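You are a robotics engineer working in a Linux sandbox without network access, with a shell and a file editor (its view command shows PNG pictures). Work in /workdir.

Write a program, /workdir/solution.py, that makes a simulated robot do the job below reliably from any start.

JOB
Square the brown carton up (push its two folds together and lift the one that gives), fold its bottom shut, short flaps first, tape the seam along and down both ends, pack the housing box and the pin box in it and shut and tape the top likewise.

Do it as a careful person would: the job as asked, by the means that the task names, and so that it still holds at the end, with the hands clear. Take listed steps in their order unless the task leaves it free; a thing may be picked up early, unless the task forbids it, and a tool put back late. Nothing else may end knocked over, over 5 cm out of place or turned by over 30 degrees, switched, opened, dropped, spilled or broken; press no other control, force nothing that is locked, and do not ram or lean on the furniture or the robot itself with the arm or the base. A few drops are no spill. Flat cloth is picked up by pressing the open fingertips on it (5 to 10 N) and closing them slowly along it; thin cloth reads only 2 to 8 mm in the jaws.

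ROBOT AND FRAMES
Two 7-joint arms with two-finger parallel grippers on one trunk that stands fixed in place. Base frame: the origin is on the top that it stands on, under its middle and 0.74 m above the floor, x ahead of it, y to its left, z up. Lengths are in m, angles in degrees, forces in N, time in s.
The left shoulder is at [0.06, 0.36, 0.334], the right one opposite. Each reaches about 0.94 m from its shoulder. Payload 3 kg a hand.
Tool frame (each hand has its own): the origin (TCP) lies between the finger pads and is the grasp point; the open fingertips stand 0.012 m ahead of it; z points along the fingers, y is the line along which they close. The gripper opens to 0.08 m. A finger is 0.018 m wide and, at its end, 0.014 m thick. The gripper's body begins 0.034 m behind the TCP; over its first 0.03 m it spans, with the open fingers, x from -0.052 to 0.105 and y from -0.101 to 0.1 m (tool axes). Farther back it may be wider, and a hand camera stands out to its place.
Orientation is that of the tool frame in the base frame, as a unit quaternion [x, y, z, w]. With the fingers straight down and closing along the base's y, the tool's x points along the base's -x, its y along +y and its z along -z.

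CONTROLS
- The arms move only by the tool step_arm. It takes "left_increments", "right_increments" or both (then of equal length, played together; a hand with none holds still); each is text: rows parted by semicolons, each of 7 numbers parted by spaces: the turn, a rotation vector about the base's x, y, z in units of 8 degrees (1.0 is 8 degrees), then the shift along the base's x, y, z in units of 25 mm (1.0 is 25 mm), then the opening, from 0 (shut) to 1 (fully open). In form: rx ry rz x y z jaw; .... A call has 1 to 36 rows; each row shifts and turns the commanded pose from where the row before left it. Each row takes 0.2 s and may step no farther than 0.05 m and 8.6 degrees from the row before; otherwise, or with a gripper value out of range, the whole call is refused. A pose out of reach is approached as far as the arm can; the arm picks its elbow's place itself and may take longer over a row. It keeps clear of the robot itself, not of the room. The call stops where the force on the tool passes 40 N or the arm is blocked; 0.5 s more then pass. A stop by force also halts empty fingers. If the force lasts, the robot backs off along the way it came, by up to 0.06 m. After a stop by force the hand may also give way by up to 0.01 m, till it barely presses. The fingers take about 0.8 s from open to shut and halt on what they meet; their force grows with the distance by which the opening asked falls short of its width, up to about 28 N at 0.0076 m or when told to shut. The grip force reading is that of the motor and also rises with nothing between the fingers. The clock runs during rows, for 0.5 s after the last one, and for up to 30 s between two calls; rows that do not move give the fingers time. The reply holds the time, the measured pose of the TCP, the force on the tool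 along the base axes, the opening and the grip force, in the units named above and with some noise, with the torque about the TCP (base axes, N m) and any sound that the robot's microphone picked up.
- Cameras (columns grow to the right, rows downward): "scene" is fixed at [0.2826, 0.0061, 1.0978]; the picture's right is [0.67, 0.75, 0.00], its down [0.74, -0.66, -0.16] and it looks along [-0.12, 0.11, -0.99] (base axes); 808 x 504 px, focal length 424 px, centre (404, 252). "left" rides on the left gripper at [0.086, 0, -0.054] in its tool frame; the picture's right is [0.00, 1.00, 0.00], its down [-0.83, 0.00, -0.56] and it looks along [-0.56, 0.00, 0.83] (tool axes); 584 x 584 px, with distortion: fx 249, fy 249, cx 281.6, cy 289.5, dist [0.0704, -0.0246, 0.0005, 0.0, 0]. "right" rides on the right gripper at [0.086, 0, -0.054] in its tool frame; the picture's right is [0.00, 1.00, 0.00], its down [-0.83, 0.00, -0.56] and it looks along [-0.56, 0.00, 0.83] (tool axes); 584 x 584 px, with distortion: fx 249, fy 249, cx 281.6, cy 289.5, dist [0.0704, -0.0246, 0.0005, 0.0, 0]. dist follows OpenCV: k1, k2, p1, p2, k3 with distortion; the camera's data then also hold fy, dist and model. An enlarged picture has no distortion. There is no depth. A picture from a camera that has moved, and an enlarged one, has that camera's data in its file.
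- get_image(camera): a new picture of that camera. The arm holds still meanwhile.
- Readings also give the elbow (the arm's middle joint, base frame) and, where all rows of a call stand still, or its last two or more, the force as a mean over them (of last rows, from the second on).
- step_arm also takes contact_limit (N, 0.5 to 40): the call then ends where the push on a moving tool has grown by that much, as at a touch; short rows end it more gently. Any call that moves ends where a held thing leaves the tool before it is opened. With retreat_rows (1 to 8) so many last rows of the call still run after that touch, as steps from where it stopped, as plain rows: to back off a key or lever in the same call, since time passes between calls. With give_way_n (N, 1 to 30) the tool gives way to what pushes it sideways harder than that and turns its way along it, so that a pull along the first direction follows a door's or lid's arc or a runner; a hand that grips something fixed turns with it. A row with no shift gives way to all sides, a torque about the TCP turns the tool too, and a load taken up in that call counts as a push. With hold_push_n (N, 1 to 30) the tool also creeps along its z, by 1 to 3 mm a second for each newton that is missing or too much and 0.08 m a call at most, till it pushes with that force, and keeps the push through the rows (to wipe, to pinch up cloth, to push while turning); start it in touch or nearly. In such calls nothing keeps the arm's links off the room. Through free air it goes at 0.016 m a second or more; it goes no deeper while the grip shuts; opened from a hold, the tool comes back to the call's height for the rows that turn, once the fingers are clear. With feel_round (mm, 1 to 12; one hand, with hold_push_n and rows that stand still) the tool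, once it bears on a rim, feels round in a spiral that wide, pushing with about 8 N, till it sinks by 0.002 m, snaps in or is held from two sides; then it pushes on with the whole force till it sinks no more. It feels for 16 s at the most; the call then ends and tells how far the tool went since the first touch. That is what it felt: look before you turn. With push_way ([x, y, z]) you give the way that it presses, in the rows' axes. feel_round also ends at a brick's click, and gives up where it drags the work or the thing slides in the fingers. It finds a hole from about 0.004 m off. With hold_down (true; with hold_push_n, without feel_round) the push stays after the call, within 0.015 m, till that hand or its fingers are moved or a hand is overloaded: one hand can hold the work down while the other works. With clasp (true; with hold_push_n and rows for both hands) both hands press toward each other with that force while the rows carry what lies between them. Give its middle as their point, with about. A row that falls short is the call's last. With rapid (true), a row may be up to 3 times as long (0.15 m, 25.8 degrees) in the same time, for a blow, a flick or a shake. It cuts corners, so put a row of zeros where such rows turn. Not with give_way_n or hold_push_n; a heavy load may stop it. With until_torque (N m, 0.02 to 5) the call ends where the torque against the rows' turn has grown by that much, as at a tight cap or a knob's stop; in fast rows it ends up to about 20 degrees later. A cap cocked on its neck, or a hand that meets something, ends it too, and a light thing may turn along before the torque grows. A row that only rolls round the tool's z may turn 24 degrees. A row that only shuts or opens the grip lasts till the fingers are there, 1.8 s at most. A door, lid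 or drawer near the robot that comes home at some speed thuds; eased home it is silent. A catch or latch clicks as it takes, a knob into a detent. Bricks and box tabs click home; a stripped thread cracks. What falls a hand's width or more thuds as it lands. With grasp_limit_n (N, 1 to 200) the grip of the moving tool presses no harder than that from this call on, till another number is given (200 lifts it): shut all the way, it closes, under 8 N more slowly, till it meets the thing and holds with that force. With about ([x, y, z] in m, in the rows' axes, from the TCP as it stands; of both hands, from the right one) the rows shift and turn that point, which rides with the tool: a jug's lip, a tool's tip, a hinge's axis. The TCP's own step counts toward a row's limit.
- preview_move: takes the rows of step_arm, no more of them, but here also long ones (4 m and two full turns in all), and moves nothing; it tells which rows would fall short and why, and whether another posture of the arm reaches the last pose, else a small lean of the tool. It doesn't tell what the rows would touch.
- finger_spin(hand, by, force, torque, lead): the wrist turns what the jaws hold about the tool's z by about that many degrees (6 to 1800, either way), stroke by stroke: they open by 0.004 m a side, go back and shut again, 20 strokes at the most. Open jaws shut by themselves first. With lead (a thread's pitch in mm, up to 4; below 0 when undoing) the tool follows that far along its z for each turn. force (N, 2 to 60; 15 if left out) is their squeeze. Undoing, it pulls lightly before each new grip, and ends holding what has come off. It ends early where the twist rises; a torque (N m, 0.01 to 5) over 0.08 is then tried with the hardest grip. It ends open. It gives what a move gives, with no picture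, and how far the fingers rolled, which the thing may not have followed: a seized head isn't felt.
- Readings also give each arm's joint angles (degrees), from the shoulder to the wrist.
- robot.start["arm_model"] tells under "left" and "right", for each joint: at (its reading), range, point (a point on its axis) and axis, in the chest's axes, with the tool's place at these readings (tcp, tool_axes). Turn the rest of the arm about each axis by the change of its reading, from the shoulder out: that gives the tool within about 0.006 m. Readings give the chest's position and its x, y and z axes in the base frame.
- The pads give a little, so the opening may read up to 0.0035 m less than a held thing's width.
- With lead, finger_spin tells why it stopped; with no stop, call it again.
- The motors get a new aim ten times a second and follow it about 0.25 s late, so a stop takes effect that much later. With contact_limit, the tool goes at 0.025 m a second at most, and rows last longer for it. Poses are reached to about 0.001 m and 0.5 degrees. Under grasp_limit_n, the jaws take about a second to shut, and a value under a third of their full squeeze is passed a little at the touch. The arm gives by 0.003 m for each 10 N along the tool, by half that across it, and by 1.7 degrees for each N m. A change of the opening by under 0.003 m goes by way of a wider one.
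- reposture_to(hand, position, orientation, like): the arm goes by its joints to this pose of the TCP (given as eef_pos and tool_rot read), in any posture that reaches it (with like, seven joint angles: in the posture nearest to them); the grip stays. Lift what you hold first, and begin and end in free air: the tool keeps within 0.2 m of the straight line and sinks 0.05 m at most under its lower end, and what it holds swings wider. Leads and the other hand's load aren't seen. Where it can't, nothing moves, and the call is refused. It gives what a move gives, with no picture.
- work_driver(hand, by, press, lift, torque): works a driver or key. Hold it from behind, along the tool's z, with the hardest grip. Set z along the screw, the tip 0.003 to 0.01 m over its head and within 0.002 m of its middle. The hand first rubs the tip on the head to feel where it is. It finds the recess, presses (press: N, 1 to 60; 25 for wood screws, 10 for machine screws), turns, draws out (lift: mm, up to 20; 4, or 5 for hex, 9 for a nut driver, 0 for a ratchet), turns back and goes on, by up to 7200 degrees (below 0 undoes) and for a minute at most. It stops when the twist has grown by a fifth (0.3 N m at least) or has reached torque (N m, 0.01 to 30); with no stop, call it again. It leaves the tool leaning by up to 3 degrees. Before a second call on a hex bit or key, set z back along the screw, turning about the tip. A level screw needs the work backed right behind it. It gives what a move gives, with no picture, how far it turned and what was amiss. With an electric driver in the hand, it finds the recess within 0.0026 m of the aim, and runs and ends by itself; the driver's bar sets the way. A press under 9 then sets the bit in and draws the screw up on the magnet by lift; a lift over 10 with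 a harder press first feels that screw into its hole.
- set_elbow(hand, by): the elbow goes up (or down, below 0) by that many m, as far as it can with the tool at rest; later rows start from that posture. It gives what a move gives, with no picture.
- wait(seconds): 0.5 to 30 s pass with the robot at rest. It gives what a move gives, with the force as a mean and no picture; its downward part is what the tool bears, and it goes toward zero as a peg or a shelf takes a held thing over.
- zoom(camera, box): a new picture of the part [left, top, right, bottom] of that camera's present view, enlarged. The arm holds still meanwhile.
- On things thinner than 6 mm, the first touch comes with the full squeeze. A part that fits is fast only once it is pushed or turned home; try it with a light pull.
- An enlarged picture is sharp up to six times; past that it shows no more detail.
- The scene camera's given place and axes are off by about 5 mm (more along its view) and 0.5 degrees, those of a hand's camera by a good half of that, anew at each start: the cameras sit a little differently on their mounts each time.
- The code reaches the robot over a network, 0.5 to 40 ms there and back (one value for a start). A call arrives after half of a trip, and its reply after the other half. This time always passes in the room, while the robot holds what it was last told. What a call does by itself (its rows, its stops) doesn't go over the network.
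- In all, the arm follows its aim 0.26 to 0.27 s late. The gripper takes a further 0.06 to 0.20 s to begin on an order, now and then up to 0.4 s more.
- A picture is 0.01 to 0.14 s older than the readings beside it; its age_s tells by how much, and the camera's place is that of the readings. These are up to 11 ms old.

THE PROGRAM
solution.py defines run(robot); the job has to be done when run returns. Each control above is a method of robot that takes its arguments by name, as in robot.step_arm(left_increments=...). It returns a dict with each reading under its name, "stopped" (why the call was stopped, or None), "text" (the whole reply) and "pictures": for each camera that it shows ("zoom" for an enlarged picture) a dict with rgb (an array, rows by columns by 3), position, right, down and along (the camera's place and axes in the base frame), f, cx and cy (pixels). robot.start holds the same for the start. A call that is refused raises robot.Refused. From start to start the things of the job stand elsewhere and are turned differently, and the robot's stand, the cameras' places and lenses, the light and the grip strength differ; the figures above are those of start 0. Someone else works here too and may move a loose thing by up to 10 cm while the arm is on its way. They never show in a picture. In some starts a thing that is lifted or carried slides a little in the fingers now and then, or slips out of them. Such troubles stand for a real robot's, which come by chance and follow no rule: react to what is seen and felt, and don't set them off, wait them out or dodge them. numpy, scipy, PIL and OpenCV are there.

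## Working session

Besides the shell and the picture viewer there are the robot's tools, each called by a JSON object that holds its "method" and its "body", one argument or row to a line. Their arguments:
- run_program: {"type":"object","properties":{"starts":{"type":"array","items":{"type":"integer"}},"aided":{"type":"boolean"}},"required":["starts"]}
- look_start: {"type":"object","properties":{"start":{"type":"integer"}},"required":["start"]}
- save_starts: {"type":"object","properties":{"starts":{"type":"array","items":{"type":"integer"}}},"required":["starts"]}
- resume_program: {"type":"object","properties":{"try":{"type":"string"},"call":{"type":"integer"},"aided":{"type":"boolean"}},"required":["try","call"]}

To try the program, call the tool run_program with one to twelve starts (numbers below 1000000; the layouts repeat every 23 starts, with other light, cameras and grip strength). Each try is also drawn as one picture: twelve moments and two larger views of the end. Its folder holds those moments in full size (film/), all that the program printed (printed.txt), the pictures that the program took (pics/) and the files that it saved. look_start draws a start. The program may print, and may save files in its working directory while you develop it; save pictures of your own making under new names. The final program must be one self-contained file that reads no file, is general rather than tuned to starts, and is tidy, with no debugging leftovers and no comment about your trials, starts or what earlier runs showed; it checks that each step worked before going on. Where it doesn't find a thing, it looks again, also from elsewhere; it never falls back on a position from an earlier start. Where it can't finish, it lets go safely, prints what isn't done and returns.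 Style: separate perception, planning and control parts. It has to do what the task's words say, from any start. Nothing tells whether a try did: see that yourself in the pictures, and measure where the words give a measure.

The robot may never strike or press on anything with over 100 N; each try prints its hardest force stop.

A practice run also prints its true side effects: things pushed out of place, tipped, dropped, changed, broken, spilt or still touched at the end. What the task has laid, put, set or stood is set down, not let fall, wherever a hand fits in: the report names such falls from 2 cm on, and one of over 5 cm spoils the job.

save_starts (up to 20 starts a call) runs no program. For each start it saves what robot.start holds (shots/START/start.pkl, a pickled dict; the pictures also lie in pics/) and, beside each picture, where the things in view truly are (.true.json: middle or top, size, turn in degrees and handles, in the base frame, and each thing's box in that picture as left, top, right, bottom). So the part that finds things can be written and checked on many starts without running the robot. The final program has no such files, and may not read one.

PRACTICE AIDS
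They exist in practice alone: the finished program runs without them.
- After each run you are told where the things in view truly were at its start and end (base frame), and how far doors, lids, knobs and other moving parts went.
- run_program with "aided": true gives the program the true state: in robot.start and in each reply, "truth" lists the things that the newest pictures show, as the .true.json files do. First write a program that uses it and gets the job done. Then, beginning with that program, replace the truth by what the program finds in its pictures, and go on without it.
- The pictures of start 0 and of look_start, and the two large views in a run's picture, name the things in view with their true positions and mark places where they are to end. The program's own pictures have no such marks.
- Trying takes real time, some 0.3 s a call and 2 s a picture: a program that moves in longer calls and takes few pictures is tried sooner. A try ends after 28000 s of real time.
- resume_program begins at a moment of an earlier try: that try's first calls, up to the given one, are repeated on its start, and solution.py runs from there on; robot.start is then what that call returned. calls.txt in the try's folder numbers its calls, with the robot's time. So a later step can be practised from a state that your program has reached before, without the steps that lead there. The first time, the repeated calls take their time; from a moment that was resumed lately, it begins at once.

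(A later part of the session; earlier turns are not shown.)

```bash
cd /workdir; ls; ls src dev; wc -l src/*.py; cat src/a_base.py src/b_shapes.py
```

```text
dev
pics
runs
shots
solution.py
src
start0
view
dev:
__pycache__
build.py
cl.py
col.py
drive.py
film.py
kin.py
lib.py
main.py
ov.py
p1.py
p2.py
p3.py
p4.py
p5.py
reach.py
s1.py
s2.py
s3.py
s4.py
s5.py
s6.py
sc.py
sheet.py
sq.py
t.py
t2.py
t3.py
t4.py
t5.py
t6.py
t7.py

src:
a_base.py
b_shapes.py
c_see.py
d_plan.py
e_ways.py
f_control.py
g_job.py
  245 src/a_base.py
   82 src/b_shapes.py
  252 src/c_see.py
  135 src/d_plan.py
  110 src/e_ways.py
  125 src/f_control.py
  272 src/g_job.py
 1221 total
"""Square up a flat carton, tape its bottom, pack two boxes into it and tape its top.

Parts, in this order: geometry, the robot's body, the things' shapes, perception,
planning, control, and the job itself. Lengths are in m, angles in degrees, and
poses are 4 x 4 matrices in the base frame.
"""
import itertools
from dataclasses import dataclass, field, replace

import cv2
import numpy as np
from scipy.ndimage import map_coordinates
from scipy.spatial.transform import Rotation


class Trouble(Exception):
    """A step has not worked."""


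class Dropped(Trouble):
    """A held thing has left the fingers."""


# ======================================================================================
# Geometry
# ======================================================================================

X, Y, Z = np.eye(3)
MIRROR = np.diag([1.0, -1.0, 1.0, 1.0])


def vec(*values):
    return np.array(values, float)


def cos(angle):
    return np.cos(np.radians(angle))


def sin(angle):
    return np.sin(np.radians(angle))


def wrap(angle, period=360):
    return (angle + period / 2) % period - period / 2


def turn(axis, angle):
    return Rotation.from_rotvec(np.asarray(axis) * np.radians(angle)).as_matrix()


def axes(z, x):
    """The orientation whose z points along z and whose x is nearest to x."""
    z = z / np.linalg.norm(z)
    x = x - z * (x @ z)
    x = x / np.linalg.norm(x)
    return np.column_stack([x, np.cross(z, x), z])


def pose(place=(0, 0, 0), rotation=np.eye(3)):
    result = np.eye(4)
    result[:3, :3], result[:3, 3] = rotation, place
    return result


def flat_pose(x, y, yaw):
    return pose((x, y, 0), turn(Z, yaw))


def yaw_of(frame):
    return np.degrees(np.arctan2(frame[1, 0], frame[0, 0]))


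def moved(frame, shift):
    return pose(shift) @ frame


def carry_points(frame, points):
    return np.asarray(points) @ frame[:3, :3].T + frame[:3, 3]


def mirrored(frame, side):
    """The frame itself for the left side (+1), its mirror image for the right (-1)."""
    return frame if side > 0 else MIRROR @ frame @ MIRROR


def difference(start, end):
    """Shift and rotation vector (degrees) that lead from one pose to another."""
    spin = Rotation.from_matrix(end[:3, :3] @ start[:3, :3].T).as_rotvec(degrees=True)
    return end[:3, 3] - start[:3, 3], spin


def steps_between(start, end, stride, swing):
    shift, spin = difference(start, end)
    return max(1, int(np.ceil(max(np.linalg.norm(shift) / stride, np.linalg.norm(spin) / swing) - 1e-6)))


def subdivide(way, stride, swing):
    poses = [way[0]]
    for start, end in zip(way, way[1:]):
        shift, spin = difference(start, end)
        count = steps_between(start, end, stride, swing)
        for part in np.arange(1, count + 1) / count:
            poses.append(pose(start[:3, 3] + shift * part, turn(spin, part) @ start[:3, :3]))
    return poses


def cuboid(low, high):
    return np.array(list(itertools.product(*zip(low, high))), float)


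# ======================================================================================
# The robot's body
# ======================================================================================

LEFT, RIGHT = 1, -1                      # an arm is named by its side; -arm is the other one
ARM_NAME = {LEFT: "left", RIGHT: "right"}
SHOULDER = vec(0.06, -0.36, 0.334)       # of the right arm; the left one is its mirror image
JOINT_LOW = vec(-164, -99, -164, 6, -164, -33, -209)
JOINT_HIGH = vec(164, 99, 164, 174, 164, 179, 119)
UPPER_ARM, ELBOW_STEP, FOREARM, WRIST_STEP, TOOL_LENGTH = 0.316, 0.0825, 0.384, 0.088, 0.207
REST = vec(0, -40, 0, 100, 0, 80, -20)   # high above the table, out of the other arm's way
JAW_SPAN, FINGER_TIP, FINGER_THICKNESS, FINGER_HALF_WIDTH = 0.08, 0.012, 0.014, 0.009

# Spheres (x, y, z, radius) that cover the hand (tool frame) and the fixed parts (base frame).
HAND_SPHERES = np.array([[0, y, -0.066, 0.034] for y in (-0.068, -0.034, 0, 0.034, 0.068)]
                        + [[0.088, 0, -0.058, 0.02], [0.055, 0, -0.07, 0.014], [-0.04, 0, -0.064, 0.02]]
                        + [[0, y, -0.012, 0.014] for y in (-0.045, 0, 0.045)])
BASE_SPHERES = np.array([[x, y, z, r] for y in (-0.36, 0.36) for x, z, r in (
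    (0.06, 0.05, 0.11), (0.06, 0.12, 0.104), (0.06, 0.19, 0.066), (0.06, 0.26, 0.066), (-0.02, 0.06, 0.09))])
POST_SPHERES = np.array([[0, 0, 0.03, 0.055], [0, 0, 0.08, 0.055], [0.03, 0, 0.14, 0.035],
                         [-0.03, 0, 0.14, 0.04], [-0.09, 0, 0.14, 0.04], [-0.15, 0, 0.95, 0.1]]
                        + [[0.018 - 0.24 * z, 0, z, 0.03] for z in np.arange(0.18, 0.9, 0.04)])
FORE, WRIST, HAND = 7, 12, 18            # where these parts begin in an arm's list of spheres
NO_LOAD = np.zeros((0, 4))


def _about(axis, radians):
    i, j = (axis + 1) % 3, (axis + 2) % 3
    result = np.zeros(np.shape(radians) + (3, 3))
    result[..., axis, axis] = 1
    result[..., i, i] = result[..., j, j] = np.cos(radians)
    result[..., j, i] = np.sin(radians)
    result[..., i, j] = -result[..., j, i]
    return result


class Chain:
    """The right arm's links for one posture or for an array of postures."""

    def __init__(self, joints):
        angles = np.radians(np.asarray(joints, float))
        self.turns = [_about(2, angles[..., 0])]
        for i in range(1, 7):
            self.turns.append(self.turns[-1] @ _about(1 if i % 2 else 2, angles[..., i]))
        upper, fore, wrist = self.turns[2], self.turns[3], self.turns[5]
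        self.elbow = SHOULDER + upper[..., 2] * UPPER_ARM + upper[..., 0] * ELBOW_STEP
        self.wrist = self.elbow - fore[..., 0] * ELBOW_STEP + fore[..., 2] * FOREARM
        self.flange = self.wrist - wrist[..., 0] * WRIST_STEP
        self.tcp = self.flange + wrist[..., 2] * TOOL_LENGTH
        self.axes = np.stack([r[..., 1 if i % 2 else 2] for i, r in enumerate(self.turns)], -2)

    def jacobian(self):
        shoulder = np.broadcast_to(SHOULDER, self.tcp.shape)
        pivots = np.stack([shoulder] * 3 + [self.elbow, self.wrist, self.wrist, self.flange], -2)
        shifts = np.cross(self.axes, self.tcp[..., None, :] - pivots)
        return np.concatenate([shifts, 0.3 * self.axes], -1).swapaxes(-1, -2)


def tool_pose(arm, joints):
    chain = Chain(joints)
    return mirrored(pose(chain.tcp, chain.turns[6]), -arm)


def arm_spheres(arm, joints, load=NO_LOAD):
    """Centres and radii of the spheres that cover an arm, its hand and what the hand holds."""
    chain = Chain(joints)
    _, lift, upper, bend, fore, side, roll = np.moveaxis(chain.axes, -2, 0)
    links = ([(SHOULDER + lift * d, 0.065) for d in (0.06, -0.06)]
             + [(SHOULDER + upper * d, 0.06) for d in (0.1, 0.17, 0.24)]
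             + [(chain.elbow + bend * d, 0.062) for d in (0.05, -0.05)]
             + [(chain.wrist - fore * d + side * s, r) for d, s, r in (
                 (0.31, 0, 0.06), (0.23, 0, 0.06), (0.17, 0.05, 0.045), (0.12, 0.08, 0.035),
                 (0.06, 0.08, 0.04), (0, 0.075, 0.052), (0, 0, 0.055))]
             + [(chain.flange + roll * d, 0.047) for d in (-0.04, 0.01, 0.06, 0.09)])
    flip = vec(1, -arm, 1)
    held = np.vstack([HAND_SPHERES, load])
    on_tool = chain.tcp[..., None, :] + (held[:, :3] * flip) @ chain.turns[6].swapaxes(-1, -2)
    centres = np.concatenate([np.stack([c for c, _ in links], -2), on_tool], -2)
    return centres * flip, np.r_[[r for _, r in links], held[:, 3]]


def joint_margin(joints):
    return np.minimum(joints - JOINT_LOW, JOINT_HIGH - joints).min(-1)


def postures(arm, tool, spacing=10):
    """Postures that reach a pose, about `spacing` degrees apart (closed form over the last joint)."""
    tool = mirrored(tool, -arm)
    q7 = np.radians(np.arange(JOINT_LOW[6], JOINT_HIGH[6], 0.5))
    r6 = tool[:3, :3] @ _about(2, -q7)
    wrist = tool[:3, 3] - tool[:3, 2] * TOOL_LENGTH + r6[..., 0] * WRIST_STEP - SHOULDER
    upper, fore = np.hypot(UPPER_ARM, ELBOW_STEP), np.hypot(FOREARM, ELBOW_STEP)
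    found = []
    with np.errstate(invalid="ignore", divide="ignore"):
        q4 = (np.arccos(((wrist ** 2).sum(1) - upper ** 2 - fore ** 2) / (2 * upper * fore))
              + np.arctan2(ELBOW_STEP, UPPER_ARM) + np.arctan2(ELBOW_STEP, FOREARM))
        across = ELBOW_STEP * (np.cos(q4) - 1) - UPPER_ARM * np.sin(q4)
        along = ELBOW_STEP * np.sin(q4) + UPPER_ARM * np.cos(q4) + FOREARM
        w6 = np.einsum("nji,nj->ni", r6, wrist)
        for bend, lean in itertools.product((1, -1), repeat=2):
            q6 = np.arctan2(-w6[:, 0], w6[:, 2]) + bend * np.arccos(along / np.hypot(w6[:, 0], w6[:, 2]))
            r5 = r6 @ _about(1, -q6)
            w5 = np.einsum("nji,nj->ni", r5, wrist)
            q5 = np.arctan2(-w5[:, 1] / across, w5[:, 0] / across)
            r3 = r5 @ _about(2, -q5) @ _about(1, -q4)
            q1 = np.arctan2(lean * r3[:, 1, 2], lean * r3[:, 0, 2])
            q2 = lean * np.arccos(np.clip(r3[:, 2, 2], -1, 1))
            q3 = np.arctan2(lean * r3[:, 2, 1], -lean * r3[:, 2, 0])
            q6 = (q6 + np.pi / 2) % (2 * np.pi) - np.pi / 2
            last = None
            joints = np.degrees(np.c_[q1, q2, q3, q4, q5, q6, q7])
            for candidate in joints[joint_margin(joints) > 3]:
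                if last is None or np.abs(candidate - last).max() > spacing:
                    found.append(candidate)
                    last = candidate
    return np.reshape(found, (-1, 7))


def follow(arm, starts, poses):
    """How the arm tracks poses from each start posture: joint paths and the worst pose errors."""
    joints, path, worst = np.array(starts, float), [], 0
    for target in poses:
        target = mirrored(target, -arm)
        for _ in range(2):
            chain = Chain(joints)
            jacobian, off = chain.jacobian(), target[:3, :3] @ chain.turns[6].swapaxes(-1, -2)
            twist = (off - off.swapaxes(-1, -2))[:, [2, 0, 1], [1, 2, 0]]
            error = np.c_[target[:3, 3] - chain.tcp, 0.15 * twist]
            gram = jacobian @ jacobian.swapaxes(-1, -2) + 2e-5 * np.eye(6)
            step = np.degrees(jacobian.swapaxes(-1, -2) @ np.linalg.solve(gram, error[..., None]))[..., 0]
            joints = joints + step / np.maximum(1, np.abs(step).max(1, keepdims=True) / 8)
        path.append(joints)
        worst = np.maximum(worst, np.linalg.norm(error, axis=1))
    return np.stack(path, 1), worst
# ======================================================================================
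# The things' shapes: each is a list of convex solids, given by their corners
# ======================================================================================

LENGTH, WIDTH, BOARD, FLAP = 0.24, 0.17, 0.004, 0.086      # the carton, between its hinges
SHORT_HINGE, LONG_HINGE = 0.047, 0.0505                     # from the walls' middle
OPEN_END, SHUT_END = LONG_HINGE + FLAP, LONG_HINGE + BOARD
SHORT_FLAPS, LONG_FLAPS = ("+y", "-y"), ("+x", "-x")

BOX_SIZE = {"housing box": vec(0.125, 0.054, 0.03), "pin box": vec(0.085, 0.056, 0.04)}

LEAFLET_WIDTH, LEAFLET_HEIGHT, LEAFLET_LEAN = 0.42, 0.3, 28

# The gun's frame: x toward its nose, z up as it lies, the origin at half its thickness.
GUN_HALF_THICKNESS = 0.029
ROLLER, ROLLER_RADIUS = vec(0.1415, -0.049, 0), 0.012
ROLL, ROLL_RADIUS = vec(0.0375, 0.011, 0), 0.0535
HANDLE = cuboid((-0.152, -0.026, -0.015), (-0.018, -0.004, 0.015))
GUN_SPHERES = np.array([[x, -0.015, 0, 0.02] for x in (-0.135, -0.1, -0.07)]
                       + [[*ROLL, 0.058], [0.1, -0.03, 0, 0.03], [*ROLLER, 0.025]])


def tube_section(opening):
    """Hinges (y, z) of the carton on its long wall: near fold, foot, far fold, shoulder."""
    rise = WIDTH * vec(cos(opening), sin(opening))
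    near, foot = vec(-LENGTH / 2, BOARD), vec(LENGTH / 2, BOARD)
    return np.array([near, foot, foot + rise, near + rise])


def tube_shape(opening, side):
    """The carton on its long wall, with the fold that gives on the given side."""
    grown = tube_section(opening) + BOARD * np.array([[-1, -1], [1, -1], [1, 1], [-1, 1]]) * (sin(opening), 1)
    return [np.array([[x, side * y, z] for x in (-OPEN_END, OPEN_END) for y, z in grown])]


@dataclass
class Carton:
    """The carton on end. Its seam runs along its y, and `bends` are those of the upper flaps."""
    x: float
    y: float
    yaw: float
    middle: float                        # height of the walls' middle
    shear: float = 0.0
    bends: dict = field(default_factory=lambda: dict.fromkeys(SHORT_FLAPS + LONG_FLAPS, 0.0))

    @property
    def frame(self):
        return flat_pose(self.x, self.y, self.yaw)

    @property
    def top(self):
        return self.middle + SHUT_END

    def hinge(self, flap):
        """A flap's hinge in the carton's frame: x runs along it, y points into the carton."""
        sign, across = (1 if flap[0] == "+" else -1), turn(Z, self.shear) @ X
        if flap in SHORT_FLAPS:
            return pose(sign * Y * LENGTH / 2 + Z * (self.middle + SHORT_HINGE), axes(Z, -sign * across))
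        return pose(sign * across * WIDTH / 2 + Z * (self.middle + LONG_HINGE), axes(Z, sign * Y))

    def boards(self):
        """The four walls, then the four upper flaps: each as a frame and its corners in that frame."""
        walls, flaps = [], []
        for flap, bend in self.bends.items():
            hinge = self.frame @ self.hinge(flap)
            half = (WIDTH if flap in SHORT_FLAPS else LENGTH) / 2
            walls.append((hinge, cuboid((-half, -BOARD, -hinge[2, 3]), (half, 0, 0))))
            flaps.append((hinge @ pose(rotation=turn(X, -bend)), cuboid((0.002 - half, -BOARD, 0), (half - 0.002, 0, FLAP))))
        return walls + flaps

    def shape(self):
        solids = [carry_points(*board) for board in self.boards()]
        return [np.vstack(solids[:4])] + solids[4:]


def box_shape(size):
    return [cuboid(size * (-0.5, -0.5, 0), size * (0.5, 0.5, 1))]


def gun_shape():
    rim = [ROLL + ROLL_RADIUS * vec(cos(a), sin(a), 0) + Z * z for a in range(0, 360, 15) for z in (-0.024, 0.024)]
    return [HANDLE, np.array(rim)]
```

```bash
cd /workdir; cat src/c_see.py src/d_plan.py
```

```text
# ======================================================================================
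# Perception
# ======================================================================================

# Colour: hue range (degrees, in the plane of log red/green and log blue/green), least tint,
# and whether its patches are convex.
COLOURS = {"brown": (-72, -35, 0.26, False), "red": (-25, 15, 0.33, False), "gun": (-68, 15, 0.22, False),
           "green": (170, 225, 0.2, True), "blue": (90, 135, 0.24, True)}


def tint_of(rgb):
    """Each pixel's colour as a complex number, with the picture's grey at zero."""
    light = np.log(cv2.GaussianBlur(rgb.astype(np.float32), (0, 0), 0.8) + 6)
    tint = light[..., 0] - light[..., 1] + 1j * (light[..., 2] - light[..., 1])
    pale = tint[(rgb[..., 1] > 50) & (rgb.max(-1) < 245) & (np.abs(tint + 0.07j) < 0.22)]
    if len(pale) < 500:
        return tint
    grey = np.median(pale.real) + 1j * np.percentile(pale.imag, 75)
    return tint - pale[np.argsort(np.abs(pale - grey))[:len(pale) // 3]].mean()


class View:
    """A picture, its camera, and the spheres of the robot that may hide things in it."""

    def __init__(self, picture, blockers, mount=np.eye(4)):
        self.rgb = np.asarray(picture["rgb"])
        self.tint = tint_of(self.rgb)
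        self.frame = pose(picture["position"], np.column_stack([picture[k] for k in ("right", "down", "along")])) @ mount
        self.focal = vec(picture["f"], picture.get("fy", picture["f"]))
        self.centre = vec(picture["cx"], picture["cy"])
        self.lens = picture.get("dist", (0, 0, 0, 0, 0))
        self.blockers = blockers
        self._masks, self._distances = {}, {}

    def _plane(self, points):
        local = (points - self.frame[:3, 3]) @ self.frame[:3, :3]
        return local[..., :2] / np.maximum(local[..., 2:], 1e-3)

    def pixels(self, points):
        plane = self._plane(points)
        r2 = np.minimum((plane ** 2).sum(-1, keepdims=True), 3.0)
        k1, k2, p1, p2, k3 = self.lens
        skew = vec(p2, p1)
        plane = plane * (1 + r2 * (k1 + r2 * (k2 + r2 * k3)) + 2 * (plane @ skew)[..., None]) + r2 * skew
        return self.centre + self.focal * plane

    def read(self, image, points):
        """An image's values where the points appear."""
        columns, rows = np.moveaxis(self.pixels(points), -1, 0)
        return map_coordinates(image, [rows, columns], order=1, mode="nearest")

    def framed(self, points):
        pixels = self.pixels(points)
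        return np.all((pixels > 4) & (pixels < vec(*self.rgb.shape[1::-1]) - 5), -1)

    def shows(self, points):
        """Which of the points lie in the picture with no part of the robot before them."""
        rays, centres = points - self.frame[:3, 3], self.blockers[:, :3] - self.frame[:3, 3]
        nearest = np.clip(rays @ centres.T / (rays ** 2).sum(1)[:, None], 0, 1)
        misses = np.linalg.norm(rays[:, None] * nearest[..., None] - centres, axis=-1) > self.blockers[:, 3]
        return self.framed(points) & misses.all(1)

    def mask(self, colour):
        if colour not in self._masks:
            low, high, least, convex = COLOURS[colour]
            hue = (np.degrees(np.angle(self.tint)) - low) % 360
            raw = ((hue < high - low) & (np.abs(self.tint) > least)).astype(np.uint8)
            raw = cv2.morphologyEx(raw, cv2.MORPH_CLOSE, np.ones((5, 5), np.uint8))
            filled = np.zeros_like(raw)
            for contour in cv2.findContours(raw, cv2.RETR_EXTERNAL, cv2.CHAIN_APPROX_SIMPLE)[0]:
                if cv2.contourArea(contour) > 20:
                    cv2.fillPoly(filled, [cv2.convexHull(contour) if convex else contour], 1)
            self._masks[colour] = filled
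        return self._masks[colour]

    def edge_distance(self, colour, points):
        """How many pixels the points lie outside the colour's patches (negative inside)."""
        if colour not in self._distances:
            mask = self.mask(colour)
            inside, outside = (cv2.distanceTransform(m, cv2.DIST_L2, cv2.DIST_MASK_PRECISE) for m in (mask, 1 - mask))
            signed = np.clip(np.where(mask > 0, 0.5 - inside, outside - 0.5), -500, 500)
            self._distances[colour] = cv2.GaussianBlur(signed, (0, 0), 1.0)
        return self.read(self._distances[colour], points)

    def outline(self, solids):
        """Points on the solids' common outline, as weights of their corners."""
        flat = [(self._plane(solid) * self.focal).astype(np.float32) for solid in solids]
        rings = [cv2.convexHull(points, returnPoints=False)[:, 0] for points in flat]
        firsts = np.cumsum([0] + [len(solid) for solid in solids])
        weights = []
        for solid, points, ring, first in zip(solids, flat, rings, firsts):
            others = [p[r] for p, r in zip(flat, rings) if p is not points]
            for a, b in zip(ring, np.roll(ring, -1)):
                edge = points[b] - points[a]
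                outward = vec(edge[1], -edge[0]) / (np.linalg.norm(edge) + 1e-9)
                count = int(min(np.linalg.norm(edge) / 5, 50) + 0.5)
                for part in (np.arange(count) + 0.5) / max(count, 1):
                    probe = self._plane(solid[a] * (1 - part) + solid[b] * part) * self.focal + 2.5 * outward
                    if all(cv2.pointPolygonTest(other, tuple(probe), False) < 0 for other in others):
                        weights.append(np.zeros(firsts[-1]))
                        weights[-1][[first + a, first + b]] = 1 - part, part
        return np.reshape(weights, (-1, firsts[-1]))

    def patches(self, colour, height, least_area):
        """The colour's patches, taken to lie at a height: corners (x, y) of each, largest first."""
        cell = 0.004
        grid = np.stack([*np.mgrid[-0.3:0.8:cell, -0.95:0.95:cell]], -1)
        points = np.dstack([grid, np.full(grid.shape[:2], height)])
        top_view = (self.read(self.mask(colour), points) * self.framed(points)).astype(np.uint8)
        contours = cv2.findContours(top_view, cv2.RETR_EXTERNAL, cv2.CHAIN_APPROX_SIMPLE)[0]
        large = [c for c in contours if cv2.contourArea(c) * cell ** 2 > least_area]
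        return [grid[c[:, 0, 1], c[:, 0, 0]].astype(np.float32) for c in sorted(large, key=cv2.contourArea)[::-1]]


@dataclass
class Match:
    values: np.ndarray
    agreement: float                     # share of the visible outline that lies on the colour's edge
    visible: float                       # share of the outline that is in view

    def good(self, agreement=0.7, visible=0.6):
        return self.agreement >= agreement and self.visible >= visible


def fit(views, colour, shape_of, guess, spread, reach=20):
    """Lays a shape's outline on the edge of a colour, by robust Gauss-Newton steps.

    shape_of(values, view) gives the solids, and `spread` tells how far each value may be
    from its guess. Edges farther than about `reach` pixels don't draw the outline.
    """
    guess, spread = np.array(guess, float), np.array(spread, float)
    values = guess.copy()
    for scale in np.r_[np.geomspace(reach, 1.2, 12), 1.2, 1.2]:
        chosen, total = [], 0
        for view in views:
            solids = shape_of(values, view)
            weights = view.outline(solids)
            chosen.append(weights[view.shows(weights @ np.vstack(solids))])
            total += len(weights)

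        def misses(trial):
            return np.concatenate([view.edge_distance(colour, weights @ np.vstack(shape_of(trial, view)))
                                   for view, weights in zip(views, chosen)])

        now = misses(values)
        if len(now) < 12:
            return Match(values, 0.0, 0.0)
        slopes = np.column_stack([(misses(values + 0.01 * step) - now) / 0.01 for step in np.diag(spread)])
        trust = 1 / (scale * 1.5 * (1 + (now / scale / 1.5) ** 2)) ** 2
        values = values - spread * np.linalg.solve(slopes.T @ (slopes * trust[:, None]) + np.eye(len(guess)),
                                                   slopes.T @ (trust * now) + (values - guess) / spread)
    return Match(values, np.mean(np.abs(now) < 2.5), len(now) / total)


def rectangle_of(patch):
    """Middle (x, y) of a patch and the direction of its long side."""
    (x, y), (a, b), angle = cv2.minAreaRect(patch)
    return vec(x, y, angle if a > b else angle + 90)


def placed(frame, solids):
    return [carry_points(frame, solid) for solid in solids]


def fit_on_table(view, colour, solids, guesses, height=0.0):
    """The best match (x, y, yaw) of a rigid shape, tried from each guess."""
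    def shape_of(values, _):
        return placed(moved(flat_pose(*values), Z * height), solids)
    matches = [fit([view], colour, shape_of, guess, (0.04, 0.04, 20)) for guess in guesses]
    return max(matches, key=lambda m: m.agreement * min(m.visible, 0.5), default=Match(np.zeros(3), 0.0, 0.0))


def find_box(view, colour, size):
    patches = view.patches(colour, size[2], 0.3 * size[0] * size[1])[:3]
    return fit_on_table(view, colour, box_shape(size), [rectangle_of(patch) for patch in patches])


def find_gun(view):
    """Takes each red patch for the roll's hub and swings the handle round it."""
    along_handle = np.linspace(HANDLE.mean(0) - X * 0.06, HANDLE.mean(0) + X * 0.06, 12)
    guesses = []
    for patch in view.patches("red", 2 * GUN_HALF_THICKNESS, 0.0015)[:4]:
        hub = rectangle_of(patch)[:2]
        trials = [vec(*(hub - (turn(Z, yaw) @ ROLL)[:2]), yaw) for yaw in range(0, 360, 4)]
        hits = [view.read(view.mask("red"), carry_points(flat_pose(*t), along_handle) + Z * 0.04).mean() for t in trials]
        if max(hits) > 0.3:
            guesses.append(trials[np.argmax(hits)])
    return fit_on_table(view, "gun", gun_shape(), guesses, GUN_HALF_THICKNESS)


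def find_flat_carton(view):
    """The flat carton's middle, and the yaw at which its length runs along y."""
    guesses = []
    for patch in view.patches("brown", 2 * BOARD, 0.04)[:2]:
        x, y, yaw = rectangle_of(patch)
        guesses += [(x, y + shift, wrap(yaw, 90)) for shift in (0, -0.05, 0.05)]
    return fit_on_table(view, "brown", placed(pose(-Y * WIDTH / 2), tube_shape(2, LEFT)), guesses)


def giving_side(view, frame):
    """The side of the fold that gives: the slits in the flat carton's upper layer lie off it."""
    def darkest(side):
        band = np.array([[(x, -side * (LENGTH - WIDTH) / 2 + dy, 3 * BOARD) for dy in np.arange(-0.014, 0.015, 0.001)]
                         for x in np.r_[0.065:0.125:0.01, -0.125:-0.065:0.01]])
        band = carry_points(frame, band)
        shades = view.read(view.rgb[..., 0], band[view.shows(band[:, 14])]).astype(float)
        return np.median(shades.min(1) / (np.median(shades, 1) + 1)) if len(shades) else 1.0
    return min((LEFT, RIGHT), key=darkest)


def find_leaflet(views):
    """Sweeps a leaning sheet through the views till its small brown drawings coincide.

    Returns the sheet's frame and the span along it in which it may stand, or None.
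    """
    def drawings(view):
        _, labels, stats, _ = cv2.connectedComponentsWithStats(view.mask("brown"))
        return (stats[:, cv2.CC_STAT_AREA] < 3000)[labels].astype(np.uint8)

    def shared(frame):
        points = carry_points(frame, sheet)
        return sheet[np.all([view.read(mask, points) * view.framed(points) for view, mask in zip(views, masks)], 0), 1]

    masks = [drawings(view) for view in views]
    sheet = np.array([(0, y, z) for y in np.arange(-0.5, 0.5, 0.008) for z in np.arange(0.03, 0.26, 0.012)])
    frames = [flat_pose(x, 0, yaw) @ pose(rotation=turn(Y, LEAFLET_LEAN))
              for x in np.arange(0.3, 0.6, 0.006) for yaw in range(-24, 25, 2)]
    frame = max(frames, key=lambda f: len(shared(f)))
    found = shared(frame)
    if len(found) < 60:
        return None
    first, last = np.percentile(found, (3, 97))
    return frame, last + 0.02 - LEAFLET_WIDTH, first - 0.02 + LEAFLET_WIDTH


def fit_tube(view, frame, side, opening):
    """The carton on its long wall, near a frame: values x, y, yaw and how far it is open."""
    def shape_of(values, _):
        return placed(flat_pose(*values[:3]), tube_shape(values[3], side))
    return fit([view], "brown", shape_of, (*frame[:2, 3], yaw_of(frame), opening), (0.04, 0.04, 15, 10), reach=40)


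def fit_carton(view, guess):
    """The standing carton near a guess, and how well it matches."""
    def carton_of(values):
        return Carton(*values[:3], guess.middle, values[3], dict(zip(guess.bends, values[4:])))
    limp = [1.0 if bend < 10 or bend > 80 else 6.0 for bend in guess.bends.values()]
    stiff = max(guess.bends.values()) > 80
    match = fit([view], "brown", lambda values, _: carton_of(values).shape(),
                [guess.x, guess.y, guess.yaw, guess.shear, *guess.bends.values()],
                [0.04, 0.04, 15, 3 if stiff else 10, *limp], reach=40)
    return carton_of(match.values), match
# ======================================================================================
# Planning: room to move
# ======================================================================================

ARM_GAP = 0.022                          # the robot keeps its arms this far apart


@dataclass
class Block:
    """A box that the arms keep clear of."""
    frame: np.ndarray
    half: np.ndarray

    @classmethod
    def around(cls, frame, points):
        low, high = np.min(points, 0), np.max(points, 0)
        return cls(frame @ pose((low + high) / 2), (high - low) / 2)

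    def gaps(self, centres, radii):
        beyond = np.abs((centres - self.frame[:3, 3]) @ self.frame[:3, :3]) - self.half
        return np.linalg.norm(np.maximum(beyond, 0), axis=-1) + np.minimum(beyond.max(-1), 0) - radii


def sphere_gap(centres, radii, others, other_radii):
    squares = ((centres ** 2).sum(-1)[..., None] + (others ** 2).sum(-1)[..., None, :]
               - 2 * centres @ others.swapaxes(-1, -2))
    return (np.sqrt(np.maximum(squares, 0)) - radii[:, None] - other_radii).min((-1, -2))


@dataclass
class Room:
    """Where the arms are, what they hold and what stands about."""
    joints: dict
    loads: dict = field(default_factory=lambda: {LEFT: NO_LOAD, RIGHT: NO_LOAD})
    blocks: dict = field(default_factory=dict)

    def with_arm(self, arm, joints):
        """The same room with an arm in another posture, or in several at once."""
        return replace(self, joints={**self.joints, arm: joints})

    def blockers(self, camera):
        """Spheres (x, y, z, radius) of all that may stand in a camera's view."""
        spheres = [BASE_SPHERES, POST_SPHERES[POST_SPHERES[:, 2] < 0.9]]
        for arm, joints in self.joints.items():
            own = np.column_stack(arm_spheres(arm, joints, self.loads[arm]))
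            spheres.append(np.delete(own, [HAND + 5, HAND + 6], 0) if camera == arm else own)
        return np.vstack(spheres) + (0, 0, 0, 0.006)

    def clearance(self, arm, joints, touch=()):
        """The least gap in each posture. The hand and its load may touch what `touch` names."""
        centres, radii = arm_spheres(arm, joints, self.loads[arm])

        def part(first, last=None):
            return centres[..., first:last, :], radii[first:last]

        def limbs(name):
            return part(0, HAND if name in touch else None)

        fixed = np.vstack([BASE_SPHERES, POST_SPHERES])
        low, low_radii = limbs("table")
        other, other_radii = arm_spheres(-arm, np.atleast_2d(self.joints[-arm]), self.loads[-arm])
        gaps = [(low[..., 2] - low_radii).min(-1),
                sphere_gap(*part(2), fixed[len(BASE_SPHERES):, :3], fixed[len(BASE_SPHERES):, 3]),
                sphere_gap(*part(5), fixed[:, :3], fixed[:, 3]),
                sphere_gap(*part(10), *part(0, 5)),
                sphere_gap(*part(HAND), *part(FORE, WRIST)),
                sphere_gap(*part(0), other.reshape(-1, 3), np.tile(other_radii, len(other))) - ARM_GAP]
        gaps += [block.gaps(*limbs(name)).min(-1) for name, blocks in self.blocks.items() for block in blocks]
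        return np.min(gaps, 0)


@dataclass
class Option:
    """One way, followed from one posture. A score of 1 is roomy, below 0 it cannot be done."""
    score: float
    way: list
    path: np.ndarray


def options(room, arm, way, touch=(), starts=None, spacing=12):
    """Rates a way for every posture that it can begin in."""
    if starts is None:
        starts = postures(arm, way[0], spacing)
        starts = starts[room.clearance(arm, starts, touch) > -0.005] if len(starts) else starts
    if not len(starts):
        return []
    paths, errors = follow(arm, starts, subdivide(way, 0.008, 2.5))
    samples = paths[:, ::-3]
    dexterity = np.linalg.svd(Chain(samples).jacobian(), compute_uv=False)[..., -1].min(1)
    scores = np.min([joint_margin(paths).min(1) / 16, room.clearance(arm, samples, touch).min(1) / 0.03,
                     (dexterity - 0.005) / 0.025, 1.5 - errors / 0.004], 0)
    return sorted((Option(score, way, path) for score, path in zip(scores, paths)), key=lambda o: -o.score)


def ranked(room, arm, found):
    """Workable options, the roomy ones that begin near the present posture first."""
    def merit(option):
        return min(option.score, 0.9) - 0.0008 * np.abs(option.path[0] - room.joints[arm]).sum()
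    return sorted((option for option in found if option.score > 0), key=merit, reverse=True)


def route(room, arm, goal, seed=0, margin=0.03):
    """Postures that lead to the goal in straight joint moves (two random trees), or None."""
    ends = np.array([room.joints[arm], goal])
    end_gaps = room.clearance(arm, ends) - 0.003
    random = np.random.default_rng(seed)

    def free(a, b):
        line = np.linspace(a, b, int(np.abs(a - b).max() / 2.5) + 2)
        away = np.maximum(np.abs(line[:, None] - ends).max(-1) - 4, 0)
        return np.all(room.clearance(arm, line) >= np.minimum(margin, (end_gaps + 0.0008 * away).min(1)))

    def nearest(tree, joints):
        return tree[np.linalg.norm([branch[-1] - joints for branch in tree], axis=1).argmin()]

    if free(*ends):
        return [goal]
    trees = [[[ends[0]]], [[ends[1]]]]
    for i in range(1500):
        own, other = trees[i % 2], trees[1 - i % 2]
        lure = ends[0] + (ends[1] - ends[0]) * random.uniform() + random.normal(0, random.uniform(15, 60), 7)
        branch = nearest(own, lure)
        step = np.clip(lure, JOINT_LOW + 8, JOINT_HIGH - 8) - branch[-1]
        tip = branch[-1] + step * min(1, random.uniform(10, 50) / np.abs(step).max())
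        if not free(branch[-1], tip):
            continue
        own.append(branch + [tip])
        if free(tip, nearest(other, tip)[-1]):
            path = (own[-1] + nearest(other, tip)[::-1])[::-1 if i % 2 else 1]
            for _ in range(40):
                first, last = np.sort(random.integers(0, len(path), 2))
                if last > first + 1 and free(path[first], path[last]):
                    path = path[:first + 1] + path[last:]
            return path[1:]
    return None
```

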